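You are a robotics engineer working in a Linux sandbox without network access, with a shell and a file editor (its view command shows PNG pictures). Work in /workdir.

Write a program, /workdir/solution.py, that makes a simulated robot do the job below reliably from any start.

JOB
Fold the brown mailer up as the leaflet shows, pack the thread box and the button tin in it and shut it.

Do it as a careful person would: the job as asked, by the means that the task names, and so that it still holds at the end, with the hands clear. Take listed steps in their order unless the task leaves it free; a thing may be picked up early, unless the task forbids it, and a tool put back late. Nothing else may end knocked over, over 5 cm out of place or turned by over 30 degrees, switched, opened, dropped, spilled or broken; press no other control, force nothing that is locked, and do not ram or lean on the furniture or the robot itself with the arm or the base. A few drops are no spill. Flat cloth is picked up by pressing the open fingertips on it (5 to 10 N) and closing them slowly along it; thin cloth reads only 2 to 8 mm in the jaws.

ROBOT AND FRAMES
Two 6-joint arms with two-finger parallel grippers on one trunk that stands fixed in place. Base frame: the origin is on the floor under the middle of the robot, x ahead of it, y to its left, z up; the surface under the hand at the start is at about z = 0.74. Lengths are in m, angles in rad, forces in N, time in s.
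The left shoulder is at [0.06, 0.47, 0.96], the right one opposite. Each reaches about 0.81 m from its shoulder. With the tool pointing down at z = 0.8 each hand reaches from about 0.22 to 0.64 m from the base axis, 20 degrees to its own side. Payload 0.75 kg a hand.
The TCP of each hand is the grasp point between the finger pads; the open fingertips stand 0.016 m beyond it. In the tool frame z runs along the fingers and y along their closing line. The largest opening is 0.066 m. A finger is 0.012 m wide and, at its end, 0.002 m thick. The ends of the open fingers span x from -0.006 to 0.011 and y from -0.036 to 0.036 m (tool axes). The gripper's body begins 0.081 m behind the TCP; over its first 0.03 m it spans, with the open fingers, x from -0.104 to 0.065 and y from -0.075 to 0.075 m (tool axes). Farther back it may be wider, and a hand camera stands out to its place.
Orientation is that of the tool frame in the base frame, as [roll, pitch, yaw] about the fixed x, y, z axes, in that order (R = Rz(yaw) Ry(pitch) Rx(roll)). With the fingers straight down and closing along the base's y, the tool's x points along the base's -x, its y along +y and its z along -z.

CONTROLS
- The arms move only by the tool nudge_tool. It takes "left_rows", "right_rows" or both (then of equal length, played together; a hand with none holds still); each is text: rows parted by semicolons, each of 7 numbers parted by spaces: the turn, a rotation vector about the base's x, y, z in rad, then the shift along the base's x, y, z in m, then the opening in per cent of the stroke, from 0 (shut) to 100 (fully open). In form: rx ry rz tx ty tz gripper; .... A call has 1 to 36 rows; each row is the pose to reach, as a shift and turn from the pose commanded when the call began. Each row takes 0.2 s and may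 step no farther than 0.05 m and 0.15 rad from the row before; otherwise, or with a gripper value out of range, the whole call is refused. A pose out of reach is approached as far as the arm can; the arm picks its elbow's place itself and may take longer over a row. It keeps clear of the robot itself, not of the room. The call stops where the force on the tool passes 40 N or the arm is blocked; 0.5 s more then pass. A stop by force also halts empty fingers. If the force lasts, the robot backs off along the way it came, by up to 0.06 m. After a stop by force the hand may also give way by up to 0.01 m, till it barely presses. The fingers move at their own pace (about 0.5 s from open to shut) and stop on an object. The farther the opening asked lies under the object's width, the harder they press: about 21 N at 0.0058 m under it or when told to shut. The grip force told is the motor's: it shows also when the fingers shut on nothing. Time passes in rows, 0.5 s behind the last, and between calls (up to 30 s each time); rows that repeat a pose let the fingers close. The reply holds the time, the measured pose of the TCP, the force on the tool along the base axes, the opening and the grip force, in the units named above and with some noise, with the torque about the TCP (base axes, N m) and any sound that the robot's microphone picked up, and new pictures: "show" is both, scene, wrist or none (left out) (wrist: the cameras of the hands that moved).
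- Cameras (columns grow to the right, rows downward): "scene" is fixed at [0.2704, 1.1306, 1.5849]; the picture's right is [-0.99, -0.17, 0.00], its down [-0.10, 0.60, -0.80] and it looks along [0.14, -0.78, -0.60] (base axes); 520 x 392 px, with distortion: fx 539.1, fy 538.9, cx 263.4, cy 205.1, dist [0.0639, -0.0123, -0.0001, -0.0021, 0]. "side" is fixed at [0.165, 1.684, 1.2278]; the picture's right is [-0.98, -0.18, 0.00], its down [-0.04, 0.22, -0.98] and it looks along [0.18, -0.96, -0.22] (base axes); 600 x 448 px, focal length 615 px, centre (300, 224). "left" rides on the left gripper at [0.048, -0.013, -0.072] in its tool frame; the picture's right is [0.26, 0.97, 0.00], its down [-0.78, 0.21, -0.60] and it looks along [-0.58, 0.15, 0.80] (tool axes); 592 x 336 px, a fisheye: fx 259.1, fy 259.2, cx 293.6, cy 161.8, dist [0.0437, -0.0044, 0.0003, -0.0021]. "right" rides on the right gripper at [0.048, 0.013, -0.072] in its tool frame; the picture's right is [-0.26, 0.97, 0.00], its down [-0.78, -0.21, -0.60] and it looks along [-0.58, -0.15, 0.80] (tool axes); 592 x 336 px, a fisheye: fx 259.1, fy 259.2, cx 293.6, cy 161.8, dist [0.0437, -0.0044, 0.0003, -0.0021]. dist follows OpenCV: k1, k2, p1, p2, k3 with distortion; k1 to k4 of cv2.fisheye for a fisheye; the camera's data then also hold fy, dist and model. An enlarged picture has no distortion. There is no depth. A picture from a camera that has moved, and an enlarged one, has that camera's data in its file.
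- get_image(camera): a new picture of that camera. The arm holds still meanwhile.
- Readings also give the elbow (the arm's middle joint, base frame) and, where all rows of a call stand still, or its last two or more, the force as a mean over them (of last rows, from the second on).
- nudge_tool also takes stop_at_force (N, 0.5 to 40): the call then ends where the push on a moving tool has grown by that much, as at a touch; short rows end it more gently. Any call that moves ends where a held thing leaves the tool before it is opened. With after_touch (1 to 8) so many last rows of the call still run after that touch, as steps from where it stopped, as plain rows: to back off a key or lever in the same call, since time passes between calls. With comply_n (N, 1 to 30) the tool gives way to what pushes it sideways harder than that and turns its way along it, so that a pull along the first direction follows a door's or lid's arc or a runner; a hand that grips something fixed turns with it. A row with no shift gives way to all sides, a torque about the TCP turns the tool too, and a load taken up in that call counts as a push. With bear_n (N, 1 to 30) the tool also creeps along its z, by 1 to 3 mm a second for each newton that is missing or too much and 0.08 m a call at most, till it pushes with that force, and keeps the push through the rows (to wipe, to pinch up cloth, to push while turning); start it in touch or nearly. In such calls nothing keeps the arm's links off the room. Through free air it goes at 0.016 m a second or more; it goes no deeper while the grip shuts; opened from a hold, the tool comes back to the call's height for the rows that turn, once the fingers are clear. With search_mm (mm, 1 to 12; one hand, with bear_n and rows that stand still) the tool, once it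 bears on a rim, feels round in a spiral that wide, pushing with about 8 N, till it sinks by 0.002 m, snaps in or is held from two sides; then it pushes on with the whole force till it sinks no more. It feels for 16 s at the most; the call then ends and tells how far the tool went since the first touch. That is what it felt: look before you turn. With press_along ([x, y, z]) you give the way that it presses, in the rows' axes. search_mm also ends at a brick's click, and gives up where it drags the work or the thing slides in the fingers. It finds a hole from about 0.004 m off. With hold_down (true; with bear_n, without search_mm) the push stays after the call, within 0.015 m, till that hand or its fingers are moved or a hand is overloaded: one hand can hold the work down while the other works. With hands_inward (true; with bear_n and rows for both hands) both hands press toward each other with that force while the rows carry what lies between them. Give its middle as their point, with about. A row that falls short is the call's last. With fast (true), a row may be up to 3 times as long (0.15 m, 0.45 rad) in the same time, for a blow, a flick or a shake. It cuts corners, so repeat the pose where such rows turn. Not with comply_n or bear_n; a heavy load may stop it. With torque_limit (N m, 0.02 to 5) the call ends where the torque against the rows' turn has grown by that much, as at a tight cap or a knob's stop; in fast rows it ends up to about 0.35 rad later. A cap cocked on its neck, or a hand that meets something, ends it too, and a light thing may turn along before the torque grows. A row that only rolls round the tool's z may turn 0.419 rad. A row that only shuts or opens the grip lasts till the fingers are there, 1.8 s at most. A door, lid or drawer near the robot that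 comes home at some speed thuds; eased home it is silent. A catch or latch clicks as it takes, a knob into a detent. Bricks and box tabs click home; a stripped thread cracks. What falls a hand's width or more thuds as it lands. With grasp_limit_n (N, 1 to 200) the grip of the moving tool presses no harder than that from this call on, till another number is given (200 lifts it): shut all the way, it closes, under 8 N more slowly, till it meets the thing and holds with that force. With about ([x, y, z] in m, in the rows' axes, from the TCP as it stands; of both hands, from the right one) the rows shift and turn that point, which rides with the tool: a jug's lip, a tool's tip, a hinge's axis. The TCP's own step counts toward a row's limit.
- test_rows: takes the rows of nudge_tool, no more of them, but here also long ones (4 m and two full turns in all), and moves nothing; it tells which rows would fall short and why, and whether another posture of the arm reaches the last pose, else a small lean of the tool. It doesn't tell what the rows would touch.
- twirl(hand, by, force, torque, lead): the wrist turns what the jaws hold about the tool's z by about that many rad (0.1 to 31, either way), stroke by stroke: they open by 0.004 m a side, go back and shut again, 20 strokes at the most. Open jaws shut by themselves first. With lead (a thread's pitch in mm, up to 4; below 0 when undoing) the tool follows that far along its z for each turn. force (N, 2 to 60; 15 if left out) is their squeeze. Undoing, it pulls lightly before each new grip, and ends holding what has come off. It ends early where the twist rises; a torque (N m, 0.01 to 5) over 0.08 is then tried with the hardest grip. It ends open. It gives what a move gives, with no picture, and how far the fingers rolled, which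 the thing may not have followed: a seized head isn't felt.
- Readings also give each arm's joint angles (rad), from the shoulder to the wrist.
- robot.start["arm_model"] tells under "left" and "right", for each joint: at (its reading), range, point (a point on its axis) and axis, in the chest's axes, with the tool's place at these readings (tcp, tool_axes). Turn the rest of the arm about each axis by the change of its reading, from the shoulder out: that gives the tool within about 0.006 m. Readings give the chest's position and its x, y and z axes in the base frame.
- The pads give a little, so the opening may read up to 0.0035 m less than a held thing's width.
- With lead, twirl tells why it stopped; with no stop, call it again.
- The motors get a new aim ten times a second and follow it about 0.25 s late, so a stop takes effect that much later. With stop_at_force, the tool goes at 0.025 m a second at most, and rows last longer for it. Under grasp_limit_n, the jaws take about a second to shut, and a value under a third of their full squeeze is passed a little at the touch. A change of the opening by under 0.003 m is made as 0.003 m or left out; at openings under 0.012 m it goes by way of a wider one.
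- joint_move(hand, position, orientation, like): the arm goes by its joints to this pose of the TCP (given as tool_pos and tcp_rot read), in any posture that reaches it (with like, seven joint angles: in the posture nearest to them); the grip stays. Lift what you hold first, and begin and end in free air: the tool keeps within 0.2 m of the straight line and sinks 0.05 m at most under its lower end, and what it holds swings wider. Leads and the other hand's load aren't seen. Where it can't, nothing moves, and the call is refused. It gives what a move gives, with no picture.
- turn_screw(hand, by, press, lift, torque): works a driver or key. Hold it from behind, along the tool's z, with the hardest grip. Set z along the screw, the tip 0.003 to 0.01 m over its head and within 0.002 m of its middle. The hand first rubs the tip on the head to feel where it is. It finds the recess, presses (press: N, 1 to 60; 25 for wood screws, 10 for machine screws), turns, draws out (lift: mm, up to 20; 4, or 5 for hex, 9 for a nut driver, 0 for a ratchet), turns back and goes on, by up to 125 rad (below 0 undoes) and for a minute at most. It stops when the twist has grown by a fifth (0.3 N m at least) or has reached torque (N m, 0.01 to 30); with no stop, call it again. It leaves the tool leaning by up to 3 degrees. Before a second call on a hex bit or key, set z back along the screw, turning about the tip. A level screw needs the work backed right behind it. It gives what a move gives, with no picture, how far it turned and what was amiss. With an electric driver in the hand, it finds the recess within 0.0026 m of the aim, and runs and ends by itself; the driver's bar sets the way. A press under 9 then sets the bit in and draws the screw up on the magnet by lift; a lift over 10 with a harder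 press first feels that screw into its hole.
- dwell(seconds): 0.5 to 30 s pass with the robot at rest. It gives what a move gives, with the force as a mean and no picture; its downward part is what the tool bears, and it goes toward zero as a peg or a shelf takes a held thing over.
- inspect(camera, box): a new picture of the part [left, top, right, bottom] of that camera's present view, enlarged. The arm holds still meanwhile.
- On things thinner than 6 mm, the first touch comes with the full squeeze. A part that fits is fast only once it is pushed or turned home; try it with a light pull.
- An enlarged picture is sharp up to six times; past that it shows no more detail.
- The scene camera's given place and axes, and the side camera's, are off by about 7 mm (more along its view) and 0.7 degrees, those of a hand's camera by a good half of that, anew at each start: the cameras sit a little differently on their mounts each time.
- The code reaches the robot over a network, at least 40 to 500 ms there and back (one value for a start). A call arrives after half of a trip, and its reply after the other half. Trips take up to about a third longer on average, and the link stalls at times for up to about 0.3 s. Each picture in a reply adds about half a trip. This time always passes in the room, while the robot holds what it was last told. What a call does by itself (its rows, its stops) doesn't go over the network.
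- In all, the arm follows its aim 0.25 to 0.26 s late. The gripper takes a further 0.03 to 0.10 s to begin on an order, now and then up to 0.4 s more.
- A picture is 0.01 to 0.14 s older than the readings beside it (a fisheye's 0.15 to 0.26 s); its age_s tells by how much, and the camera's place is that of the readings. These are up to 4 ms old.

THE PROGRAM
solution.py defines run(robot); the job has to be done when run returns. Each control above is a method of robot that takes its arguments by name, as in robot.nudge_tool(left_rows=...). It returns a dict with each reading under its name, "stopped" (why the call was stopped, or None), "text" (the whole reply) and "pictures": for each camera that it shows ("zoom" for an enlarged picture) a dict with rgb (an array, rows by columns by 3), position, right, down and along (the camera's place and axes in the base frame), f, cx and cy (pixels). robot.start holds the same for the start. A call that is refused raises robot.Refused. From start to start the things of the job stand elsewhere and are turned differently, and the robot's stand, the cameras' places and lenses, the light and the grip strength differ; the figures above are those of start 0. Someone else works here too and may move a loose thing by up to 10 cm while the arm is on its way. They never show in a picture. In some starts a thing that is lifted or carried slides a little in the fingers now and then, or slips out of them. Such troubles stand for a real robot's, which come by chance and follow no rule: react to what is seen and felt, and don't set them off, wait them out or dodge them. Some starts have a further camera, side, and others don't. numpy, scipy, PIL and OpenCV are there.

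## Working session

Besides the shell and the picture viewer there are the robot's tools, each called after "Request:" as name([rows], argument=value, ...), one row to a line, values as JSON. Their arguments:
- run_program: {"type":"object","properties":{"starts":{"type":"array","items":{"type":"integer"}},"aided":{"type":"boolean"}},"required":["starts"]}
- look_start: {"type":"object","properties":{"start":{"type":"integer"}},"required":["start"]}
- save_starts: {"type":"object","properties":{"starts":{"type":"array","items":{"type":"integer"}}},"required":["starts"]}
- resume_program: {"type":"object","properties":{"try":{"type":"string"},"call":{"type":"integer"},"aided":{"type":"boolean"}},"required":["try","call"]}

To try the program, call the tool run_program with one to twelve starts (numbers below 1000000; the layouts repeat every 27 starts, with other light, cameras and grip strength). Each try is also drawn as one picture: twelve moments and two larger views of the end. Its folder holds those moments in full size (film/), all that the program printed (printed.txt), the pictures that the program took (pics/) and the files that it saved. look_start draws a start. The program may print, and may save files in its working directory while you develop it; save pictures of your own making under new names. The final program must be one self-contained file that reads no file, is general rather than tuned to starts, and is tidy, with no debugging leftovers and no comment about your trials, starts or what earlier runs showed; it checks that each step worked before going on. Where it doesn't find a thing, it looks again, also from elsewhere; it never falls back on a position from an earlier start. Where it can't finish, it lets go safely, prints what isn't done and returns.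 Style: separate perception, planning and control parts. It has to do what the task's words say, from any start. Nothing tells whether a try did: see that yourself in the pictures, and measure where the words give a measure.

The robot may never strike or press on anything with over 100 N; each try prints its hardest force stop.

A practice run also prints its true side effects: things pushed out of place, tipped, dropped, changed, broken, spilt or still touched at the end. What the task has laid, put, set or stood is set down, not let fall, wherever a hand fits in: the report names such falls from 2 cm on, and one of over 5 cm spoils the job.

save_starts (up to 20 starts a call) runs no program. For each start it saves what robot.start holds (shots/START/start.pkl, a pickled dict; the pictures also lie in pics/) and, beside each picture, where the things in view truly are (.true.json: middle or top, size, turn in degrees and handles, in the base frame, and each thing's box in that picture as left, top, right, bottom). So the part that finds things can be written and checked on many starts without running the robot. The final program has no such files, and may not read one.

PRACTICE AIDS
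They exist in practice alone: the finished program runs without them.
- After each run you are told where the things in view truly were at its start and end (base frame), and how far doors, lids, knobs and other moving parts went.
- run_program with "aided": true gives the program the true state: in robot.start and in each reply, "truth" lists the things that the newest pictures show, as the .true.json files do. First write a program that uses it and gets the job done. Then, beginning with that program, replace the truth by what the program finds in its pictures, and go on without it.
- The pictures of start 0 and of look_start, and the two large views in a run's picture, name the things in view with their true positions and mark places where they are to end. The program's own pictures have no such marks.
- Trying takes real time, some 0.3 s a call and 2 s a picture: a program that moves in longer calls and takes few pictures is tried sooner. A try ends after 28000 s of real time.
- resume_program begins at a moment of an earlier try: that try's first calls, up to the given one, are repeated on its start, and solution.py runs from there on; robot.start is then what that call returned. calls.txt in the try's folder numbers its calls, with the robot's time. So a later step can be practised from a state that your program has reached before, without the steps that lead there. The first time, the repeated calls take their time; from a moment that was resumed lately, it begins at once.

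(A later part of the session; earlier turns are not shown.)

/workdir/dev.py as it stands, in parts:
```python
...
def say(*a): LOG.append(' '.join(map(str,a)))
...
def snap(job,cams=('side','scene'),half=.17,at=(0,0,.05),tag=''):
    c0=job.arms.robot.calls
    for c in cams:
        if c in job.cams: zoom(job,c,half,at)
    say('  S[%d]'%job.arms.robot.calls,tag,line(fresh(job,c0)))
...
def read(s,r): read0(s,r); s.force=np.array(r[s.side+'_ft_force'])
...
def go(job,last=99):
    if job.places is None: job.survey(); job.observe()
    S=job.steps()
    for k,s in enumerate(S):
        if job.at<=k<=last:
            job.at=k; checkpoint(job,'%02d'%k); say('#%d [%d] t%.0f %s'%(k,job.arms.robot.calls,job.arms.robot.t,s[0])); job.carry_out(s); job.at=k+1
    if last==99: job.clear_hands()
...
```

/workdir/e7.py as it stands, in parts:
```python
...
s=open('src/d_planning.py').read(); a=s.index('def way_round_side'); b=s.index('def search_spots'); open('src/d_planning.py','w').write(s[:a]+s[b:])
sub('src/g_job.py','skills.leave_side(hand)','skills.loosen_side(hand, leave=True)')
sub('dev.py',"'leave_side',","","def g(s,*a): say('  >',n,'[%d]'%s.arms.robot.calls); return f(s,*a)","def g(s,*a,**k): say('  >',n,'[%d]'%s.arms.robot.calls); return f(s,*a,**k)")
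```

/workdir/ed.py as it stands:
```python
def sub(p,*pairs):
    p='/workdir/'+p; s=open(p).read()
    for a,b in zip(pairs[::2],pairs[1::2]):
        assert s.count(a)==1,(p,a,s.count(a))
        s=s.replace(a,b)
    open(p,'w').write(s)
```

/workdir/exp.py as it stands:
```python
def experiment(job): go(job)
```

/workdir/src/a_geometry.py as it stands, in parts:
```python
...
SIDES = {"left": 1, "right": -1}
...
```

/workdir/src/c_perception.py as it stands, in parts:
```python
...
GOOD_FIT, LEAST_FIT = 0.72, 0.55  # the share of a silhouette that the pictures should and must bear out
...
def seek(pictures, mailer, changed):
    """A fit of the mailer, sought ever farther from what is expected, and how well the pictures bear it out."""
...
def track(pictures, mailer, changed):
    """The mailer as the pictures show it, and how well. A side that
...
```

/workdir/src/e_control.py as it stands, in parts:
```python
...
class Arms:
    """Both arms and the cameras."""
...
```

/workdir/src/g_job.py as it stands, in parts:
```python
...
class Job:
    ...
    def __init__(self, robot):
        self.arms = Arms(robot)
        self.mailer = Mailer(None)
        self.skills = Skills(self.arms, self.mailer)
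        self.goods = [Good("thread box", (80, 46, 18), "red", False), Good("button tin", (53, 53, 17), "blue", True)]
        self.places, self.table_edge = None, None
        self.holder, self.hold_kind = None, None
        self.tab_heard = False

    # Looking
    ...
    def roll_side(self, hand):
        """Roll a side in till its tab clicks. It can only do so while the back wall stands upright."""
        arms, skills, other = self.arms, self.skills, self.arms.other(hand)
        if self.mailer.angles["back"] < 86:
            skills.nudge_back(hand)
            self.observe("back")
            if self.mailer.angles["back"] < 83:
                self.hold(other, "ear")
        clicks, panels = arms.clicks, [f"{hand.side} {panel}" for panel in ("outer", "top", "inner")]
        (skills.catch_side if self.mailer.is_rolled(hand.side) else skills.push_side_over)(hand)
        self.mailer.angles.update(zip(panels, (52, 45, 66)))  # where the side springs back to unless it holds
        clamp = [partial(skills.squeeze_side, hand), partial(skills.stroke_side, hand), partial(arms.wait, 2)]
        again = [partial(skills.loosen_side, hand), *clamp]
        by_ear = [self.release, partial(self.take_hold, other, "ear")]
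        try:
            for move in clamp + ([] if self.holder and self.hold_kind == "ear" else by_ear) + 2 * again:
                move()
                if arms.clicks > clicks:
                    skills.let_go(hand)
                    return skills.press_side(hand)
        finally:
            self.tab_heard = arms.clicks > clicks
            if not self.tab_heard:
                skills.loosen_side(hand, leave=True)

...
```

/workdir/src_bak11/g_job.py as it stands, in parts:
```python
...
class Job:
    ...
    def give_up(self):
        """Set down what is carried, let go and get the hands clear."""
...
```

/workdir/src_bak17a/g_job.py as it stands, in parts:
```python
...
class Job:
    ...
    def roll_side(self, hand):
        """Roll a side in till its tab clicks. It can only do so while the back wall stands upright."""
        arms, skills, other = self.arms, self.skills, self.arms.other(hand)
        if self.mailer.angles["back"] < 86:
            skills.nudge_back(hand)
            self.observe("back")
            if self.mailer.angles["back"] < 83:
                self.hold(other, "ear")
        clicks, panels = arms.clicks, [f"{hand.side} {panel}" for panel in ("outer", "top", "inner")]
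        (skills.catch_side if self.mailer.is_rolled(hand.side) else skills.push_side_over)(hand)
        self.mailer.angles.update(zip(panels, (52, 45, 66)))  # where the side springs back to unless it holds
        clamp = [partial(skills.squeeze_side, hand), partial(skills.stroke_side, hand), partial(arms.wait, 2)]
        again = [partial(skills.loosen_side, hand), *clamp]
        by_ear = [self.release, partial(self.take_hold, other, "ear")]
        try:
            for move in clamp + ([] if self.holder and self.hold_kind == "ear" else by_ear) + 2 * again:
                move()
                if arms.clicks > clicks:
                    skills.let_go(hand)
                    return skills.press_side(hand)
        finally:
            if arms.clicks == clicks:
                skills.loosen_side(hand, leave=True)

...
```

```bash
cd /workdir && sed -n '/^#9 /,/^#11 /p' runs/060_start1/say.txt | cut -c1-220; echo; sed -n '/^#10 /,/^#13 /p' runs/101_start604/say.txt | cut -c1-220; grep -n "def is_rolled" -A22 src/b_models.py
```

```text
#9 [301] t571 roll the right side in
 O[307] q0.67 (354 92 y-1) d(2 -2 0)  RFE=71/86
 O[309] q0.67 (354 93 y-1) d(2 -1 0)  RFE=70/86
 O[311] q0.74 (354 93 y-1) d(2 -1 0)  RFE=72/86
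 O[318] q0.90 (353 98 y-1) d(1 4 0)  back=81/82 RFE=71/86
  [322] row 4 (right hand): the force on the tool passed its limit 
 RECOVER[322] stopped in row 4 (right hand): the force on the tool passed its limit at 40 N (the reading roll_side:1676 roll_side:1350
 O[332] q0.95 (356 115 y-3) d(3 2 1)  front=83/? RO=51/51 RT=47/48 RFE=67/86 RBE=80/88
 O[341] q0.82 (355 96 y-1) d(2 2 1)  RFE=67/86 RBE=80/88
 O[348] q0.98 (354 98 y-1) d(1 3 1)  back=82/82 RFE=67/86 RBE=80/88
 O[374] q0.86 (352 97 y-1) d(2 5 -0)  back=92/92 RO=87/? RT=102/? RI=88/58
#10 [374] t723 raise the left side
 O[381] q0.90 (352 94 y-1) d(2 2 0)  back=82/? LT=-7/0 LI=4/? RO=52/52 RT=23/54 RI=71/50 RFE=65/86 RBE=80/88
 O[392] q0.87 (355 91 y-0) d(2 2 -0)  RO=51/45 RT=24/59 RI=71/55 RFE=65/86 RBE=80/88
 O[402] q0.80 (359 85 y-2) d(1 0 -0)  LO=49/? RO=51/44 RT=25/60 RI=71/55 RFE=65/86 RBE=80/88
#11 [402] t772 roll the left side in

#10 [267] t508 raise the left side
 O[275] q0.97 (351 93 y-1) d(-2 2 -0)  RT=84/93 RI=96/86
 O[283] q0.99 (355 92 y0) d(-2 -0 0)  RT=84/93 RI=96/86
  > lay_wing_back [283]
 O[300] q0.84 (357 93 y-1) d(-2 1 -1)  LO=28/? LW=0/6 RT=84/93 RI=96/86
 RECOVER[300] it did not hold
 O[308] q0.83 (358 92 y-0) d(0 1 -0)  front=88/? back=90/? LO=17/? RT=84/93 RI=96/86
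 O[318] q0.83 (356 84 y-0) d(-2 -6 -0) t3 RT=84/93 RI=96/86
 O[331] q0.85 (354 90 y0) d(-1 -1 -1)  LO=29/? RT=84/93 RI=96/86
 RECOVER[331] it did not hold
 O[339] q0.86 (354 93 y1) d(-1 2 -0)  front=88/? back=90/? LO=18/? RT=84/93 RI=96/86
 O[348] q0.87 (357 87 y0) d(-1 -6 0)  LO=23/? RT=84/93 RI=96/86
  > lay_wing_back [348]
 O[367] q0.82 (356 92 y-1) d(-2 -1 -1)  LO=29/? LW=0/6 RT=84/93 RI=96/86
 RECOVER[367] it did not hold
 O[375] q0.85 (356 93 y0) d(-1 2 0)  front=88/? back=90/? LO=18/? RT=84/93 RI=96/86
 O[385] q0.80 (356 85 y1) d(-2 -6 -0) t3 LO=23/? RT=84/93 RI=96/86
 O[399] q0.85 (355 91 y-1) d(-1 -1 -1)  LO=30/? RT=84/93 RI=96/86
#11 [399] t703 roll the left side in
  > hold_ear [412]
  > loosen_side [417]
  > loosen_side [425]
  > loosen_side [433]
 O[436] q0.61 (345 78 y8) d(2 -5 0)  LO=90/? LT=84/? LI=96/? LFE=90/? RT=84/96 RI=96/85
 O[438] q0.58 (345 76 y8) d(2 -7 0)  LO=90/? LT=84/? LI=96/? LFE=90/? LBE=90/84 RT=84/96 RI=96/85
 O[440] q0.55 (346 77 y8) d(3 -6 0)  LO=90/? LT=84/? LI=96/? LFE=90/? LBE=90/84 RT=84/96 RI=96/85
#12 [440] t794 pack the thread box
 O[447] q0.66 (338 84 y11) d(-0 2 -0)  LI=96/-0 LFE=90/53 LBE=90/84 RT=84/94 RI=96/86
 O[451] q0.74 (337 83 y11) d(-1 1 -0)  LT=84/38 LI=96/-0 LFE=90/53 LBE=90/84 RT=84/94 RI=96/86
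 O[460] q0.66 (352 101 y-1) d(-1 6 -1)  LO=90/3 LT=84/38 LFE=90/53 LBE=90/84 RT=84/94 RI=96/86
 O[462] q0.75 (351 98 y0) d(-2 3 0)  LO=90/3 LT=84/38 LFE=90/53 LBE=90/84 RT=84/94 RI=96/86
 O[469] q0.70 (353 97 y-0) d(0 1 -0)  LI=96/-0 LFE=90/53 LBE=90/84 RT=84/94 RI=96/86
 O[473] q0.74 (352 96 y-0) d(-1 0 -0)  LT=84/38 LI=96/-0 LFE=90/53 LBE=90/84 RT=84/94 RI=96/86
 G[476] thread box q1.07 uv(131 -228) z753 t0 d(-2 -1 0)
 G[479] thread box q1.05 uv(130 -228) z753 t0 d(-3 -1 -0)
 O[486] q0.75 (355 94 y1) d(2 -2 1)  LI=96/-0 LFE=90/53 LBE=90/84 RT=84/94 RI=96/86
 O[499] q0.75 (351 94 y0) d(0 2 -1)  LI=96/-0 LFE=90/53 LBE=90/84 RT=84/94 RI=96/86
 G[499] thread box q1.07 uv(5 -24) z752 t0 d(-2 1 0)
#13 [499] t911 make room for the button tin
160:    def is_rolled(self, side):
161-        return self.angles[f"{side} inner"] > 30
162-
163-    def locked(self, side):
164-        """The mailer with a side clicked home, which also holds its ears and both walls."""
165-        panels = {"outer": 90, "top": 84, "inner": 96, "front ear": 90, "back ear": 90}
166-        held = {"front": 89, "back": 90, **{f"{side} {panel}": angle for panel, angle in panels.items()}}
167-        return Mailer(self.frame, {**self.angles, **held}, self.fixed | set(held))
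168-
169-    def varied(self, change):
170-        """The mailer shifted along its x and y in mm, then turned and with each crease folded on in degrees."""
171-        frame = self.frame @ flat_pose(change[0] * MM, change[1] * MM, np.radians(change[2]), 0)
172-        return Mailer(frame, {name: self.angles[name] + more for name, more in zip(CREASES, change[3:])}, self.fixed)
173-
174-    def points(self, flat, panels):
175-        """Where points of the flat blank are now; `panels` numbers the panel of each."""
176-        frames = (self.frame @ np.array(list(panel_frames(self.angles).values())))[panels]
177-        return (frames[:, :3, :3] @ flat[..., None])[..., 0] + frames[:, :3, 3]
178-
179-    def tool(self, point, lean=(0, 0), spin=0, finger=0.0):
180-        """A tool pose from a point in mm and an attitude in the mailer's frame; the point
181-        is that of the spot `finger` mm along the closing line from between the fingertips."""
182-        spot = pose(attitude(lean, spin), np.asarray(point, float) * MM)
```

```bash
cd /workdir && cat > t_click2.py <<'E'
import glob,collections
C=collections.Counter()
for f in sorted(glob.glob('runs/*/say.txt')):
    n=int(f.split('/')[1][:3])
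    if n<60: continue
    L=open(f).read().split('\n')
    idx=[i for i,l in enumerate(L) if l.startswith('#')]+[len(L)]
    for a,b in zip(idx,idx[1:]):
        k=sum('heard' in l and 'click' in l for l in L[a:b])
        if k: C[(L[a].split()[0],k)]+=1
print(C)
E
python3 t_click2.py; head -3 runs/102_start619/say.txt; grep -n "def outside_side" -B14 -A12 src/d_planning.py; cat build.py; sed -n 125,166p src/b_models.py; grep -n "track(" *.py | head
```

```text
Counter({('#9', 1): 97, ('#11', 1): 93})
plan {0: 8, 9: 9, 2: 13}
 O[39] q0.99 (302 176 y6) d(-8 2 0)  
#0 [39] t77 prise the front wall up
222-
223-
224-def astride_wing(hand, mailer, u, v):
225-    """A pose of the open hand about a wing of the upright lid, with its rear finger at that place in mm."""
226-    side = SIDES[hand.side]
227-    return mailer.tool((u, v * side, 112), (0, 48 * side), -90 * side, 33 * side)
228-
229-
230-def astride_side(hand, mailer, v, z, width, spin=0, lean=0):
231-    """A pose of the hand about a side, with its inner finger at that place in mm, and the opening."""
232-    side = SIDES[hand.side]
233-    return mailer.tool((-12, side * v, z), (-8, lean * side), (spin - 180) * side, side * width / 2), width
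234-
235-
236:def outside_side(hand, mailer, v, z, width, tilt):
237-    """The same with the outer finger at that place; as `tilt` goes from 0 to 1, the inner one rises over the side."""
238-    side = SIDES[hand.side]
239-    lean, spin = (11 * tilt - 8, 32 * tilt * side), (30 * tilt - 180) * side
240-    return mailer.tool((-12 - 16 * tilt, side * v, z), lean, spin, -side * width / 2), width
241-
242-
243-def search_spots(mailer):
244-    """Spots to look at for a lost good: a grid over the right hand's reach, from its middle out, then the mailer."""
245-    grid = [np.array([x, y, TABLE_Z]) for y in (-0.21, -0.07, -0.35) for x in (0.33, 0.48)]
246-    return grid + [mailer.frame[:3, 3]]
247-
248-
import sys,glob,zlib,base64,pickle
# build.py final | build.py exp.py [checkpoint.pkl] [-t (truth in place of perception)]
true='-t' in sys.argv; a=[x for x in sys.argv if x!='-t']
src='\n\n\n'.join(open(f).read().strip('\n') for f in sorted(glob.glob('src/*.py')))+'\n'
if a[1]!='final':
    st=''
    if len(a)>2:
        b=open(a[2],'rb').read(); st=base64.b64encode(zlib.compress(b)).decode(); print('resume at call',pickle.loads(b)[0])
    src+='\nTRUE=%r\nSTATE=%r\n'%(true,st)+open('dev.py').read()+open(a[1]).read()
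compile(src,'solution.py','exec')
open('solution.py','w').write(src.rstrip()+'\n')
    for height in spread(low[0], high[0]):
        _, x0, x1, y0, y1 = np.add(low, np.subtract(high, low) * (height - low[0]) / (high[0] - low[0]))
        points += [(x, y, -height) for x in spread(x0, x1) for y in spread(y0, y1)]
    return np.array(points) * MM


FINGER = np.vstack([frustum((0, -5, 5, 0, 2.5), (62, -28, 18, 6, 27)),
                    frustum((70, -26, 16, 6, 27), (80, -23, 14, 6, 27))])
PALM = [frustum((86, -30, 25, -76, 76), (116, -30, 25, -76, 76)),  # the fingers' rail
        frustum((130, -37, 28, -26, 26), (225, -37, 28, -28, 28)),  # the wrist
        frustum((113, -112, -64, -22, 22), (158, -102, -32, -22, 22)),  # what stands out opposite the camera
        frustum((80, 38, 64, -25, 25), (105, 25, 60, -25, 25))]  # the camera


def hand_parts(tip, width):
    """Points of a hand's convex parts; the two fingers come first."""
    finger = FINGER + [0, width / 2, 0]
    return [apply(tip, part) for part in (finger, finger * [1, -1, 1], *PALM)]


def hand_points(tip, width):
    return np.vstack(hand_parts(tip, width))


def platform_distance(points):
    """Distance of points from the robot's own platform, which overhangs the table."""
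    return np.hypot(np.maximum(points[:, 0] - 0.175, 0), np.maximum(points[:, 2] - 0.835, 0)).min()


class Mailer:
    """What is known of the mailer: its place, its creases' angles and which of these can no longer change."""

    def __init__(self, frame, angles=None, fixed=()):
        self.frame, self.angles, self.fixed = frame, dict(angles or dict.fromkeys(CREASES, 0.0)), set(fixed)

    def is_rolled(self, side):
        return self.angles[f"{side} inner"] > 30

    def locked(self, side):
        """The mailer with a side clicked home, which also holds its ears and both walls."""
        panels = {"outer": 90, "top": 84, "inner": 96, "front ear": 90, "back ear": 90}
        held = {"front": 89, "back": 90, **{f"{side} {panel}": angle for panel, angle in panels.items()}}
dev.py:91:def track(*a): LAST['t']=track0(*a); return LAST['t']
ev.py:9:        M=Mailer(o['frame'],{n:o['angles'][n] for n in CREASES},o.get('fixed',())); m,q=track(pics(o),M,o['changed']); t=o['truth'].get('brown mailer')
ev2.py:23:        P=pics(o); M=Mailer(o['frame'],{n:o['angles'][n] for n in CREASES},o.get('fixed',())); m,q=track(P,M,o['changed'])
ev2.py:25:        m2,q2=track(P,w,[]); out.append((np.linalg.norm((m2.frame-m.frame)[:2,3])*1000,q2,o['step']))
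fl.py:15:        track(pics(o),Mailer(o['frame'],{n:o['angles'][n] for n in CREASES},o.get('fixed',())),o['changed']); G['check_flap']=cf
solution.py:749:def track(pictures, mailer, changed):
solution.py:1888:        seen, fit = track(pictures, self.mailer, changed)
solution.py:2255:def track(*a): LAST['t']=track0(*a); return LAST['t']
solution_089.py:749:def track(pictures, mailer, changed):
solution_089.py:1881:        seen, fit = track(pictures, self.mailer, changed)
```

```bash
cd /workdir && cat > t_tmp.py <<'E'
from ed import sub
sub('src/c_perception.py','''def track(pictures, mailer, changed):
    """The mailer as the pictures show it, and how well. A side that
    has been rolled in holds, unless they fit it clearly better sprung back."""
    best = seek(pictures, mailer, changed)
    for side in SIDES:
''','''def track(pictures, mailer, changed, clicked):
    """The mailer as the pictures show it, and how well. If a tab has clicked, the side
    that has been rolled in holds, unless they fit it clearly better sprung back."""
    best = seek(pictures, mailer, changed)
    for side in SIDES if clicked else ():
''')
sub('src/g_job.py','''        seen, fit = track(pictures, self.mailer, changed)
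        if seen.fixed != self.mailer.fixed and not self.tab_heard:  # then the side must be plainly seen to hold
            enough = GOOD_FIT
''','''        locked_sides = sum(f"{side} outer" in self.mailer.fixed for side in SIDES)
        seen, fit = track(pictures, self.mailer, changed, self.arms.clicks > locked_sides)
''','''        self.tab_heard = False
''','','''            self.tab_heard = arms.clicks > clicks
            if not self.tab_heard:
''','''            if arms.clicks == clicks:
''')
E
python3 t_tmp.py && grep -n "tab_heard" src/*.py; python3 lint.py
sed -i "s/o\['changed'\]); t=o/o['changed'],True); t=o/" ev.py
cat > e1.py <<'E'
def experiment(job):
    plan={9:9}; play0=Arms.play
    def play(self,paths,grips=None,**o):
        names=[f.name for f in traceback.extract_stack()]
        if job.at in plan and 'squeeze_side' in names and max(len(p) for p in paths.values())==6:
            del plan[job.at]; m=5
            play0(self,{h:p[:m] for h,p in paths.items()},None if grips is None else grips[:m],**o)
            self.give_up('injected')
        return play0(self,paths,grips,**o)
    Arms.play=play
    go(job,11); snap(job)
E
python3 build.py e1.py runs/102_start619/ck_09.pkl; sed -n 296,310p runs/102_start619/calls.txt | cut -c1-150
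```

```text
unused [('run', 2145), ('hold_flat', 1372), ('hold_floor', 1375), ('hold_front', 1378), ('hold_side', 1383), ('hold_ear', 1388)]
triple blank []
resume at call 288
296 610.0 s nudge_tool
297 611.9 s nudge_tool
298 615.7 s nudge_tool
299 616.1 s get_image
300 622.9 s nudge_tool
301 626.2 s nudge_tool
302 629.2 s nudge_tool
303 631.5 s nudge_tool
304 633.5 s nudge_tool
305 634.5 s joint_move
306 635.6 s joint_move
307 640.7 s nudge_tool
308 641.7 s nudge_tool
309 643.2 s nudge_tool
310 644.7 s nudge_tool
```

Request:
resume_program(try="102_start619", call=288, aided=true)

```text
start 619: the program ran to its end; ended at 834 s after 114 calls; force stops 0; side effects: parcel front is still touched; picture: runs/103_start619/film.png
truly, at the start (base frame, m): brown mailer middle [0.31, 0.174, 0.741], turned -84.0 degrees; thread box middle [0.39, -0.185, 0.753], turned -107.0 degrees; brown mailer inside top [0.314, 0.175, 0.743], turned -84.0 degrees; button tin middle [0.307, -0.165, 0.752], turned -93.0 degrees; goods tray middle [0.351, -0.176, 0.746], turned -103.0 degrees; brown mailer left back ear middle [0.378, 0.289, 0.741], turned to 0.0 degrees (shut 90.0, open 0.0); brown mailer left outer wall middle [0.298, 0.292, 0.741], turned to -0.0 degrees (shut 90.0, open 0.0); brown mailer back wall middle [0.391, 0.183, 0.741], turned to -0.0 degrees (shut 90.0, open 0.0); brown mailer left wall top middle [0.295, 0.324, 0.741], turned to -0.0 degrees (shut 90.0, open 0.0); brown mailer left lid wing middle [0.46, 0.289, 0.741], turned to 0.0 degrees (shut 90.0, open 0.0); brown mailer left inner wall middle [0.291, 0.356, 0.741], turned to -0.0 degrees (shut 90.0, open 0.0); brown mailer left front ear middle [0.22, 0.273, 0.741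], turned to -0.0 degrees (shut 90.0, open 0.0); brown mailer right inner wall middle [0.329, -0.008, 0.741], turned to -0.0 degrees (shut 90.0, open 0.0); brown mailer front wall middle [0.23, 0.166, 0.741], turned to 0.0 degrees (shut 90.0, open 0.0); brown mailer lid middle [0.47, 0.191, 0.741], turned to -0.0 degrees (shut 90.0, open 0.0); brown mailer right wall top middle [0.326, 0.024, 0.741], turned to -0.0 degrees (shut 90.0, open 0.0)
truly, at the end (base frame, m): brown mailer middle [0.361, 0.087, 0.742], turned -89.0 degrees; thread box middle [0.39, -0.185, 0.753], turned -107.0 degrees; brown mailer inside top [0.365, 0.087, 0.743], turned -89.0 degrees; button tin middle [0.307, -0.165, 0.752], turned -93.0 degrees; brown mailer front wall middle [0.309, 0.087, 0.771], turned to 89.0 degrees (shut 90.0, open 0.0); brown mailer right front ear middle [0.333, 0.002, 0.77], turned to 89.4 degrees (shut 90.0, open 0.0); brown mailer right inner wall middle [0.362, 0.006, 0.772], turned to 93.0 degrees (shut 90.0, open 0.0); brown mailer right wall top middle [0.362, 0.002, 0.801], turned to 86.2 degrees (shut 90.0, open 0.0); brown mailer right outer wall middle [0.362, -0.001, 0.771], turned to 89.5 degrees (shut 90.0, open 0.0); brown mailer right back ear middle [0.391, 0.003, 0.77], turned to 89.4 degrees (shut 90.0, open 0.0); brown mailer back wall middle [0.413, 0.088, 0.772], turned to 89.4 degrees (shut 90.0, open 0.0); brown mailer left lid wing middle [0.41, 0.186, 0.851], turned to 6.9 degrees (shut 90.0, open 0.0); brown mailer lid middle [0.414, 0.088, 0.851], turned to -1.1 degrees (shut 90.0, open 0.0); brown mailer left front ear middle [0.33, 0.172, 0.77], turned to 89.4 degrees (shut 90.0, open 0.0); brown mailer left inner wall middle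 [0.36, 0.169, 0.772], turned to 89.8 degrees (shut 90.0, open 0.0); brown mailer left wall top middle [0.36, 0.173, 0.801], turned to 89.5 degrees (shut 90.0, open 0.0)
truly, parts that move: brown mailer left back ear turns from 90 (shut) to 0 (open) degrees: 0 at the start, -30.6 to 153.4 on the way, 89.4 at the end; brown mailer left outer wall turns from 90 (shut) to 0 (open) degrees: -0 at the start, -0 to 90.4 on the way, 89.5 at the end; brown mailer back wall turns from 90 (shut) to 0 (open) degrees: -0 at the start, -0 to 149 on the way, 89.4 at the end; brown mailer left wall top turns from 90 (shut) to 0 (open) degrees: -0 at the start, -0 to 98.3 on the way, 89.5 at the end; brown mailer left lid wing turns from 90 (shut) to 0 (open) degrees: 0 at the start, 0 to 13.4 on the way, 6.9 at the end; brown mailer left inner wall turns from 90 (shut) to 0 (open) degrees: -0 at the start, -0.1 to 109.9 on the way, 89.8 at the end; brown mailer left front ear turns from 90 (shut) to 0 (open) degrees: -0 at the start, -18.5 to 157.1 on the way, 89.4 at the end; brown mailer right inner wall turns from 90 (shut) to 0 (open) degrees: -0 at the start, -0 to 112.5 on the way, 93 at the end
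step 12 DONE
```

```bash
cd /workdir && cat runs/103_start619/say.txt | cut -c1-220
```

```text
#9 [288] t591 roll the right side in
 O[292] q0.97 (356 93 y0) d(-6 4 0)  
 O[299] q0.99 (355 95 y-0) d(-7 5 -0)  back=89/89
  > loosen_side [306]
 RECOVER[307] injected roll_side:2018 squeeze_side:1640 give_up:1239
 O[319] q0.98 (356 97 y1) d(-7 2 -0)  front=88/? back=89/? RO=91/90 RT=47/70 RI=66/108 RFE=83/90
 O[327] q0.93 (356 96 y0) d(-6 3 0)  RT=47/70 RI=66/107 RFE=83/90
  > catch_side [327]
  [337] heard click
 O[347] q0.96 (356 99 y0) d(-6 2 0)  RO=90/? RT=84/86 RI=96/93 RFE=90/89
#10 [347] t725 raise the left side
 O[354] q0.98 (356 98 y1) d(-6 2 1)  
 O[363] q0.99 (352 93 y1) d(-8 2 -0)  
  > lay_wing_back [363]
 O[379] q0.88 (357 92 y0) d(-6 3 0)  LO=50/? LFE=85/90 LW=0/7
#11 [379] t784 roll the left side in
  [388] heard click
 O[400] q0.90 (355 90 y1) d(-6 3 0)  LO=90/? LT=84/90 LI=96/90 LFE=90/89 LW=0/7
  S[402]  (361 87 742 y1 t0) front=89 back=89 LT=90 LI=90 LFE=89 LW=7 RO=90 RT=86 RI=93 RFE=89 RBE=89
```

```bash
cd /workdir && cp -r src src_bak18 && python3 lint.py && python3 build.py final && cp solution.py solution_104.py && wc -l solution.py && grep -n "pickle\|open(\|truth\|STATE" solution.py
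```

```text
unused [('run', 2145), ('hold_flat', 1372), ('hold_floor', 1375), ('hold_front', 1378), ('hold_side', 1383), ('hold_ear', 1388)]
triple blank []
2158 solution.py
```

Request:
run_program(starts=[900,901,902,903,904,905,906,907,908,909,910,911])

```text
start 900: the program ran to its end; ended at 1043 s after 489 calls; force stops 0; side effects: none; picture: runs/104_start900/film.png
truly, at the start (base frame, m): brown mailer middle [0.309, 0.092, 0.741], turned -107.0 degrees; thread box middle [0.452, -0.267, 0.753], turned -15.0 degrees; brown mailer inside top [0.312, 0.091, 0.743], turned -107.0 degrees; button tin middle [0.436, -0.351, 0.752], turned -1.0 degrees; brown mailer back wall middle [0.386, 0.068, 0.741], turned to -0.0 degrees (shut 90.0, open 0.0); brown mailer left outer wall middle [0.343, 0.205, 0.741], turned to -0.0 degrees (shut 90.0, open 0.0); brown mailer front wall middle [0.231, 0.116, 0.741], turned to 0.0 degrees (shut 90.0, open 0.0); brown mailer left back ear middle [0.416, 0.172, 0.741], turned to 0.0 degrees (shut 90.0, open 0.0); brown mailer left wall top middle [0.353, 0.237, 0.741], turned to -0.0 degrees (shut 90.0, open 0.0); brown mailer left front ear middle [0.264, 0.219, 0.741], turned to -0.0 degrees (shut 90.0, open 0.0); brown mailer right outer wall middle [0.274, -0.02, 0.741], turned to -0.0 degrees (shut 90.0, open 0.0); brown mailer right back ear middle [0.353, -0.034, 0.741], turned to 0.0 degrees (shut 90.0, open 0.0); brown mailer lid middle [0.462, 0.045, 0.741], turned to -0.0 degrees (shut 90.0, open 0.0); brown mailer left lid wing middle [0.491, 0.139, 0.741], turned to 0.0 degrees (shut 90.0, open 0.0); brown mailer right front ear middle [0.201, 0.013, 0.741], turned to -0.0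 degrees (shut 90.0, open 0.0); brown mailer left inner wall middle [0.363, 0.267, 0.741], turned to -0.0 degrees (shut 90.0, open 0.0)
truly, at the end (base frame, m): brown mailer middle [0.346, 0.083, 0.741], turned -88.0 degrees; thread box middle [0.349, 0.13, 0.752], turned -8.0 degrees; brown mailer inside top [0.35, 0.083, 0.743], turned -88.0 degrees; button tin middle [0.348, 0.06, 0.751], turned -60.0 degrees; brown mailer left wall top middle [0.342, 0.168, 0.8], turned to 93.0 degrees (shut 90.0, open 0.0); goods tray middle [0.445, -0.306, 0.746], turned -11.0 degrees; brown mailer left outer wall middle [0.342, 0.171, 0.771], turned to 89.5 degrees (shut 90.0, open 0.0); brown mailer left lid wing middle [0.344, 0.16, 0.777], turned to 89.0 degrees (shut 90.0, open 0.0); brown mailer left inner wall middle [0.342, 0.164, 0.771], turned to 86.3 degrees (shut 90.0, open 0.0); brown mailer left back ear middle [0.371, 0.169, 0.769], turned to 89.5 degrees (shut 90.0, open 0.0); brown mailer left front ear middle [0.313, 0.167, 0.77], turned to 89.4 degrees (shut 90.0, open 0.0); brown mailer lid middle [0.346, 0.083, 0.798], turned to 91.4 degrees (shut 90.0, open 0.0); brown mailer back wall middle [0.397, 0.085, 0.771], turned to 91.3 degrees (shut 90.0, open 0.0); brown mailer front wall middle [0.294, 0.081, 0.771], turned to 89.1 degrees (shut 90.0, open 0.0); brown mailer tuck flap middle [0.297, 0.081, 0.77], turned to 88.2 degrees (shut 90.0, open 0.0); brown mailer right wall top middle [0.349, -0.002, 0.801], turned to 84.7 degrees (shut 90.0, open 0.0)
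truly, parts that move: brown mailer back wall turns from 90 (shut) to 0 (open) degrees: -0 at the start, -0 to 152.2 on the way, 91.3 at the end; brown mailer left outer wall turns from 90 (shut) to 0 (open) degrees: -0 at the start, -0 to 90.5 on the way, 89.5 at the end; brown mailer front wall turns from 90 (shut) to 0 (open) degrees: 0 at the start, 0 to 146.5 on the way, 89.1 at the end; brown mailer left back ear turns from 90 (shut) to 0 (open) degrees: 0 at the start, -43.4 to 155.9 on the way, 89.5 at the end; brown mailer left wall top turns from 90 (shut) to 0 (open) degrees: -0 at the start, -0 to 98.2 on the way, 93 at the end; brown mailer left front ear turns from 90 (shut) to 0 (open) degrees: -0 at the start, -23.1 to 164.1 on the way, 89.4 at the end; brown mailer right outer wall turns from 90 (shut) to 0 (open) degrees: -0 at the start, -0 to 90.4 on the way, 89.5 at the end; brown mailer right back ear turns from 90 (shut) to 0 (open) degrees: 0 at the start, -43.4 to 154.5 on the way, 89.5 at the end
The mailer is folded, packed and shut.

start 901: the program ran to its end; ended at 1012 s after 561 calls; force stops 3, the hardest at 52 N; side effects: none; picture: runs/104_start901/film.png
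truly, at the start (base frame, m): brown mailer middle [0.298, 0.212, 0.741], turned -72.0 degrees; thread box middle [0.484, -0.131, 0.753], turned -102.0 degrees; brown mailer inside top [0.301, 0.214, 0.743], turned -72.0 degrees; button tin middle [0.4, -0.12, 0.752], turned -88.0 degrees; goods tray middle [0.445, -0.126, 0.746], turned -98.0 degrees; brown mailer lid middle [0.45, 0.263, 0.741], turned to -0.0 degrees (shut 90.0, open 0.0); brown mailer left lid wing middle [0.419, 0.356, 0.741], turned to 0.0 degrees (shut 90.0, open 0.0); brown mailer right inner wall middle [0.355, 0.039, 0.741], turned to -0.0 degrees (shut 90.0, open 0.0); brown mailer tuck flap middle [0.522, 0.287, 0.741], turned to -0.0 degrees (shut 90.0, open 0.0); brown mailer back wall middle [0.375, 0.238, 0.741], turned to -0.0 degrees (shut 90.0, open 0.0); brown mailer left back ear middle [0.339, 0.339, 0.741], turned to 0.0 degrees (shut 90.0, open 0.0); brown mailer right wall top middle [0.345, 0.069, 0.741], turned to -0.0 degrees (shut 90.0, open 0.0); brown mailer right lid wing middle [0.481, 0.17, 0.741], turned to 0.0 degrees (shut 90.0, open 0.0); brown mailer right outer wall middle [0.335, 0.1, 0.741], turned to -0.0 degrees (shut 90.0, open 0.0); brown mailer right front ear middle [0.256, 0.085, 0.741], turned to -0.0 degrees (shut 90.0, open 0.0); brown mailer left outer wall middle [0.261, 0.324, 0.741], turned to -0.0 degrees (shut 90.0, open 0.0)
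truly, at the end (base frame, m): brown mailer middle [0.346, 0.08, 0.741], turned -89.0 degrees; thread box middle [0.35, 0.123, 0.752], turned 167.0 degrees; brown mailer inside top [0.35, 0.08, 0.743], turned -89.0 degrees; button tin middle [0.353, 0.057, 0.751], turned -93.0 degrees; brown mailer left wall top middle [0.344, 0.165, 0.8], turned to 93.9 degrees (shut 90.0, open 0.0); brown mailer left outer wall middle [0.344, 0.168, 0.771], turned to 89.6 degrees (shut 90.0, open 0.0); brown mailer left lid wing middle [0.345, 0.157, 0.777], turned to 89.0 degrees (shut 90.0, open 0.0); brown mailer left inner wall middle [0.344, 0.161, 0.771], turned to 85.4 degrees (shut 90.0, open 0.0); brown mailer left back ear middle [0.372, 0.165, 0.769], turned to 89.5 degrees (shut 90.0, open 0.0); brown mailer left front ear middle [0.315, 0.164, 0.77], turned to 89.4 degrees (shut 90.0, open 0.0); brown mailer lid middle [0.346, 0.08, 0.798], turned to 91.4 degrees (shut 90.0, open 0.0); goods tray middle [0.435, -0.124, 0.746], turned -98.0 degrees; brown mailer back wall middle [0.397, 0.081, 0.771], turned to 91.3 degrees (shut 90.0, open 0.0); brown mailer front wall middle [0.294, 0.078, 0.771], turned to 89.1 degrees (shut 90.0, open 0.0); brown mailer tuck flap middle [0.297, 0.078, 0.77], turned to 88.2 degrees (shut 90.0, open 0.0); yellow t-shirt middle [0.633, -0.401, 0.772], its own corners (two of the hem, then the upper outer ends) [[0.554, -0.405, 0.741], [0.626, -0.397, 0.741], [0.682, -0.499, 0.741], [0.578, -0.324, 0.741]], the middle of its top edge [0.717, -0.423, 0.745], 21% lying open
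truly, parts that move: brown mailer lid turns from 90 (shut) to 0 (open) degrees: -0 at the start, -2.8 to 91.4 on the way, 91.4 at the end; brown mailer left lid wing turns from 90 (shut) to 0 (open) degrees: 0 at the start, -4 to 146 on the way, 89 at the end; brown mailer right inner wall turns from 90 (shut) to 0 (open) degrees: -0 at the start, -0 to 111.3 on the way, 85.4 at the end; brown mailer tuck flap turns from 90 (shut) to 0 (open) degrees: -0 at the start, -1.8 to 118 on the way, 88.2 at the end; brown mailer back wall turns from 90 (shut) to 0 (open) degrees: -0 at the start, -0 to 151.4 on the way, 91.3 at the end; brown mailer left back ear turns from 90 (shut) to 0 (open) degrees: 0 at the start, -40.4 to 159.2 on the way, 89.5 at the end; brown mailer right wall top turns from 90 (shut) to 0 (open) degrees: -0 at the start, -0 to 98.5 on the way, 93.9 at the end; brown mailer right lid wing turns from 90 (shut) to 0 (open) degrees: 0 at the start, -12 to 148.9 on the way, 89 at the end
The mailer is folded, packed and shut.

start 902: the program ran to its end; ended at 928 s after 480 calls; force stops 0; side effects: none; picture: runs/104_start902/film.png
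truly, at the start (base frame, m): brown mailer middle [0.342, 0.087, 0.741], turned -76.0 degrees; thread box middle [0.528, -0.209, 0.753], turned -62.0 degrees; brown mailer inside top [0.346, 0.088, 0.743], turned -76.0 degrees; button tin middle [0.455, -0.254, 0.752], turned -48.0 degrees; goods tray middle [0.494, -0.23, 0.746], turned -58.0 degrees; brown mailer right inner wall middle [0.387, -0.09, 0.741], turned to -0.0 degrees (shut 90.0, open 0.0); brown mailer right wall top middle [0.379, -0.059, 0.741], turned to -0.0 degrees (shut 90.0, open 0.0); brown mailer right outer wall middle [0.371, -0.027, 0.741], turned to -0.0 degrees (shut 90.0, open 0.0); brown mailer left outer wall middle [0.313, 0.201, 0.741], turned to -0.0 degrees (shut 90.0, open 0.0); brown mailer right front ear middle [0.291, -0.037, 0.741], turned to -0.0 degrees (shut 90.0, open 0.0); brown mailer back wall middle [0.421, 0.107, 0.741], turned to -0.0 degrees (shut 90.0, open 0.0); brown mailer front wall middle [0.264, 0.067, 0.741], turned to 0.0 degrees (shut 90.0, open 0.0); brown mailer left back ear middle [0.393, 0.211, 0.741], turned to 0.0 degrees (shut 90.0, open 0.0); brown mailer left front ear middle [0.238, 0.171, 0.741], turned to -0.0 degrees (shut 90.0, open 0.0); brown mailer left wall top middle [0.305, 0.233, 0.741], turned to -0.0 degrees (shut 90.0, open 0.0); brown mailer right back ear middle [0.446, 0.002, 0.741], turned to 0.0 degrees (shut 90.0, open 0.0)
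truly, at the end (base frame, m): brown mailer middle [0.343, 0.095, 0.741], turned -89.0 degrees; thread box middle [0.348, 0.142, 0.752], turned -7.0 degrees; brown mailer inside top [0.347, 0.095, 0.743], turned -89.0 degrees; button tin middle [0.348, 0.078, 0.751], turned -42.0 degrees; brown mailer left wall top middle [0.341, 0.18, 0.8], turned to 94.1 degrees (shut 90.0, open 0.0); brown mailer left outer wall middle [0.341, 0.184, 0.771], turned to 89.6 degrees (shut 90.0, open 0.0); brown mailer left lid wing middle [0.342, 0.172, 0.777], turned to 89.2 degrees (shut 90.0, open 0.0); brown mailer left inner wall middle [0.341, 0.176, 0.771], turned to 85.2 degrees (shut 90.0, open 0.0); brown mailer left front ear middle [0.311, 0.179, 0.77], turned to 89.4 degrees (shut 90.0, open 0.0); brown mailer left back ear middle [0.369, 0.181, 0.769], turned to 89.5 degrees (shut 90.0, open 0.0); brown mailer lid middle [0.343, 0.095, 0.798], turned to 91.4 degrees (shut 90.0, open 0.0); goods tray middle [0.493, -0.23, 0.746], turned -58.0 degrees; brown mailer back wall middle [0.394, 0.096, 0.771], turned to 91.3 degrees (shut 90.0, open 0.0); brown mailer front wall middle [0.291, 0.094, 0.771], turned to 89.1 degrees (shut 90.0, open 0.0); brown mailer tuck flap middle [0.294, 0.094, 0.77], turned to 88.2 degrees (shut 90.0, open 0.0); brown mailer right wall top middle [0.345, 0.01, 0.8], turned to 91.2 degrees (shut 90.0, open 0.0)
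truly, parts that move: brown mailer right inner wall turns from 90 (shut) to 0 (open) degrees: -0 at the start, -0 to 109.8 on the way, 88.1 at the end; brown mailer right wall top turns from 90 (shut) to 0 (open) degrees: -0 at the start, -0 to 98.3 on the way, 91.2 at the end; brown mailer right outer wall turns from 90 (shut) to 0 (open) degrees: -0 at the start, -0 to 90.4 on the way, 89.5 at the end; brown mailer left outer wall turns from 90 (shut) to 0 (open) degrees: -0 at the start, -0 to 90.4 on the way, 89.6 at the end; brown mailer right front ear turns from 90 (shut) to 0 (open) degrees: -0 at the start, -18.6 to 145.4 on the way, 89.4 at the end; brown mailer back wall turns from 90 (shut) to 0 (open) degrees: -0 at the start, -0 to 149.9 on the way, 91.3 at the end; brown mailer front wall turns from 90 (shut) to 0 (open) degrees: 0 at the start, 0 to 145 on the way, 89.1 at the end; brown mailer left back ear turns from 90 (shut) to 0 (open) degrees: 0 at the start, -34.3 to 156.4 on the way, 89.5 at the end
The mailer is folded, packed and shut.

start 903: the program ran to its end; ended at 931 s after 489 calls; force stops 0; side effects: none; picture: runs/104_start903/film.png
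truly, at the start (base frame, m): brown mailer middle [0.401, 0.162, 0.741], turned -75.0 degrees; thread box middle [0.439, -0.202, 0.753], turned 7.0 degrees; brown mailer inside top [0.404, 0.163, 0.743], turned -75.0 degrees; button tin middle [0.456, -0.285, 0.752], turned 21.0 degrees; goods tray middle [0.447, -0.241, 0.746], turned 11.0 degrees; brown mailer front wall middle [0.323, 0.141, 0.741], turned to 0.0 degrees (shut 90.0, open 0.0); brown mailer left outer wall middle [0.37, 0.276, 0.741], turned to -0.0 degrees (shut 90.0, open 0.0); brown mailer left front ear middle [0.296, 0.245, 0.741], turned to -0.0 degrees (shut 90.0, open 0.0); brown mailer back wall middle [0.479, 0.183, 0.741], turned to -0.0 degrees (shut 90.0, open 0.0); brown mailer left wall top middle [0.361, 0.307, 0.741], turned to -0.0 degrees (shut 90.0, open 0.0); brown mailer left back ear middle [0.449, 0.286, 0.741], turned to 0.0 degrees (shut 90.0, open 0.0); brown mailer left inner wall middle [0.353, 0.338, 0.741], turned to -0.0 degrees (shut 90.0, open 0.0); brown mailer right outer wall middle [0.431, 0.048, 0.741], turned to -0.0 degrees (shut 90.0, open 0.0); brown mailer right front ear middle [0.352, 0.037, 0.741], turned to -0.0 degrees (shut 90.0, open 0.0); brown mailer right back ear middle [0.505, 0.079, 0.741], turned to 0.0 degrees (shut 90.0, open 0.0); brown mailer right inner wall middle [0.448, -0.015, 0.741], turned to -0.0 degrees (shut 90.0, open 0.0)
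truly, at the end (base frame, m): brown mailer middle [0.357, 0.078, 0.741], turned -86.0 degrees; thread box middle [0.359, 0.126, 0.752], turned -6.0 degrees; brown mailer inside top [0.361, 0.079, 0.743], turned -86.0 degrees; button tin middle [0.362, 0.06, 0.751], turned 25.0 degrees; brown mailer left wall top middle [0.351, 0.163, 0.801], turned to 83.1 degrees (shut 90.0, open 0.0); brown mailer left outer wall middle [0.351, 0.167, 0.771], turned to 89.6 degrees (shut 90.0, open 0.0); brown mailer left lid wing middle [0.352, 0.156, 0.777], turned to 89.0 degrees (shut 90.0, open 0.0); brown mailer left inner wall middle [0.351, 0.16, 0.773], turned to 96.1 degrees (shut 90.0, open 0.0); brown mailer left back ear middle [0.379, 0.165, 0.769], turned to 89.5 degrees (shut 90.0, open 0.0); brown mailer left front ear middle [0.321, 0.161, 0.77], turned to 89.4 degrees (shut 90.0, open 0.0); goods tray middle [0.447, -0.241, 0.746], turned 11.0 degrees; brown mailer lid middle [0.357, 0.079, 0.798], turned to 91.4 degrees (shut 90.0, open 0.0); brown mailer back wall middle [0.407, 0.082, 0.771], turned to 91.3 degrees (shut 90.0, open 0.0); brown mailer front wall middle [0.305, 0.075, 0.771], turned to 89.2 degrees (shut 90.0, open 0.0); brown mailer tuck flap middle [0.308, 0.075, 0.77], turned to 88.2 degrees (shut 90.0, open 0.0); brown mailer right wall top middle [0.363, -0.007, 0.801], turned to 83.9 degrees (shut 90.0, open 0.0)
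truly, parts that move: brown mailer front wall turns from 90 (shut) to 0 (open) degrees: 0 at the start, 0 to 145.6 on the way, 89.2 at the end; brown mailer left outer wall turns from 90 (shut) to 0 (open) degrees: -0 at the start, -0 to 90.5 on the way, 89.6 at the end; brown mailer left front ear turns from 90 (shut) to 0 (open) degrees: -0 at the start, -20.6 to 160.4 on the way, 89.4 at the end; brown mailer back wall turns from 90 (shut) to 0 (open) degrees: -0 at the start, -0 to 150 on the way, 91.3 at the end; brown mailer left wall top turns from 90 (shut) to 0 (open) degrees: -0 at the start, -0 to 98.3 on the way, 83.1 at the end; brown mailer left back ear turns from 90 (shut) to 0 (open) degrees: 0 at the start, -34.7 to 158.8 on the way, 89.5 at the end; brown mailer left inner wall turns from 90 (shut) to 0 (open) degrees: -0 at the start, -0 to 111.9 on the way, 96.1 at the end; brown mailer right outer wall turns from 90 (shut) to 0 (open) degrees: -0 at the start, -0 to 90.4 on the way, 89.6 at the end
The mailer is folded, packed and shut.

start 904: the program ran to its end; ended at 915 s after 475 calls; force stops 0; side effects: none; picture: runs/104_start904/film.png
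truly, at the start (base frame, m): brown mailer middle [0.349, 0.144, 0.741], turned -69.0 degrees; thread box middle [0.458, -0.201, 0.753], turned -135.0 degrees; brown mailer inside top [0.353, 0.145, 0.743], turned -69.0 degrees; button tin middle [0.393, -0.146, 0.752], turned -121.0 degrees; brown mailer back wall middle [0.425, 0.173, 0.741], turned to -0.0 degrees (shut 90.0, open 0.0); brown mailer left back ear middle [0.385, 0.273, 0.741], turned to 0.0 degrees (shut 90.0, open 0.0); brown mailer left outer wall middle [0.307, 0.254, 0.741], turned to -0.0 degrees (shut 90.0, open 0.0); brown mailer left wall top middle [0.295, 0.285, 0.741], turned to -0.0 degrees (shut 90.0, open 0.0); brown mailer front wall middle [0.274, 0.115, 0.741], turned to 0.0 degrees (shut 90.0, open 0.0); brown mailer left front ear middle [0.236, 0.216, 0.741], turned to -0.0 degrees (shut 90.0, open 0.0); brown mailer left lid wing middle [0.464, 0.294, 0.741], turned to 0.0 degrees (shut 90.0, open 0.0); brown mailer lid middle [0.499, 0.202, 0.741], turned to -0.0 degrees (shut 90.0, open 0.0); brown mailer left inner wall middle [0.284, 0.315, 0.741], turned to -0.0 degrees (shut 90.0, open 0.0); brown mailer right back ear middle [0.462, 0.072, 0.741], turned to 0.0 degrees (shut 90.0, open 0.0); brown mailer right outer wall middle [0.392, 0.034, 0.741], turned to -0.0 degrees (shut 90.0, open 0.0); brown mailer right lid wing middle [0.535, 0.11, 0.741], turned to 0.0 degrees (shut 90.0, open 0.0)
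truly, at the end (base frame, m): brown mailer middle [0.35, 0.087, 0.741], turned -90.0 degrees; thread box middle [0.356, 0.131, 0.752], turned -8.0 degrees; brown mailer inside top [0.354, 0.087, 0.743], turned -90.0 degrees; button tin middle [0.352, 0.064, 0.751], turned -119.0 degrees; brown mailer left wall top middle [0.35, 0.172, 0.8], turned to 94.0 degrees (shut 90.0, open 0.0); brown mailer left outer wall middle [0.35, 0.175, 0.771], turned to 89.6 degrees (shut 90.0, open 0.0); brown mailer left lid wing middle [0.351, 0.164, 0.777], turned to 89.0 degrees (shut 90.0, open 0.0); brown mailer left inner wall middle [0.35, 0.168, 0.771], turned to 85.3 degrees (shut 90.0, open 0.0); brown mailer left front ear middle [0.32, 0.171, 0.77], turned to 89.4 degrees (shut 90.0, open 0.0); brown mailer left back ear middle [0.378, 0.172, 0.769], turned to 89.5 degrees (shut 90.0, open 0.0); goods tray middle [0.427, -0.175, 0.746], turned -131.0 degrees; brown mailer lid middle [0.351, 0.087, 0.798], turned to 91.4 degrees (shut 90.0, open 0.0); brown mailer back wall middle [0.401, 0.087, 0.771], turned to 91.3 degrees (shut 90.0, open 0.0); brown mailer front wall middle [0.298, 0.086, 0.771], turned to 89.1 degrees (shut 90.0, open 0.0); brown mailer tuck flap middle [0.301, 0.086, 0.77], turned to 88.2 degrees (shut 90.0, open 0.0); brown mailer right wall top middle [0.351, 0.001, 0.8], turned to 94.1 degrees (shut 90.0, open 0.0)
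truly, parts that move: brown mailer back wall turns from 90 (shut) to 0 (open) degrees: -0 at the start, -0 to 151.6 on the way, 91.3 at the end; brown mailer left back ear turns from 90 (shut) to 0 (open) degrees: 0 at the start, -40.7 to 157.9 on the way, 89.5 at the end; brown mailer left outer wall turns from 90 (shut) to 0 (open) degrees: -0 at the start, -0.2 to 90.5 on the way, 89.6 at the end; brown mailer left wall top turns from 90 (shut) to 0 (open) degrees: -0 at the start, -0 to 98 on the way, 94 at the end; brown mailer front wall turns from 90 (shut) to 0 (open) degrees: 0 at the start, 0 to 144.2 on the way, 89.1 at the end; brown mailer left front ear turns from 90 (shut) to 0 (open) degrees: -0 at the start, -16.9 to 163.6 on the way, 89.4 at the end; brown mailer left lid wing turns from 90 (shut) to 0 (open) degrees: 0 at the start, 0 to 147.5 on the way, 89 at the end; brown mailer lid turns from 90 (shut) to 0 (open) degrees: -0 at the start, -2.7 to 91.4 on the way, 91.4 at the end
The mailer is folded, packed and shut.

start 905: the program ran to its end; ended at 1137 s after 488 calls; force stops 0; side effects: none; picture: runs/104_start905/film.png
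truly, at the start (base frame, m): brown mailer middle [0.296, 0.182, 0.741], turned -72.0 degrees; thread box middle [0.334, -0.167, 0.753], turned 41.0 degrees; brown mailer inside top [0.3, 0.184, 0.743], turned -72.0 degrees; button tin middle [0.393, -0.228, 0.752], turned 55.0 degrees; goods tray middle [0.362, -0.196, 0.746], turned 45.0 degrees; brown mailer right inner wall middle [0.354, 0.009, 0.741], turned to -0.0 degrees (shut 90.0, open 0.0); brown mailer right wall top middle [0.344, 0.039, 0.741], turned to -0.0 degrees (shut 90.0, open 0.0); brown mailer right outer wall middle [0.333, 0.07, 0.741], turned to -0.0 degrees (shut 90.0, open 0.0); brown mailer right front ear middle [0.254, 0.055, 0.741], turned to -0.0 degrees (shut 90.0, open 0.0); brown mailer back wall middle [0.373, 0.208, 0.741], turned to -0.0 degrees (shut 90.0, open 0.0); brown mailer right back ear middle [0.405, 0.106, 0.741], turned to 0.0 degrees (shut 90.0, open 0.0); brown mailer front wall middle [0.219, 0.157, 0.741], turned to 0.0 degrees (shut 90.0, open 0.0); brown mailer lid middle [0.448, 0.233, 0.741], turned to -0.0 degrees (shut 90.0, open 0.0); brown mailer left outer wall middle [0.259, 0.294, 0.741], turned to -0.0 degrees (shut 90.0, open 0.0); brown mailer right lid wing middle [0.48, 0.14, 0.741], turned to 0.0 degrees (shut 90.0, open 0.0); brown mailer left back ear middle [0.337, 0.309, 0.741], turned to 0.0 degrees (shut 90.0, open 0.0)
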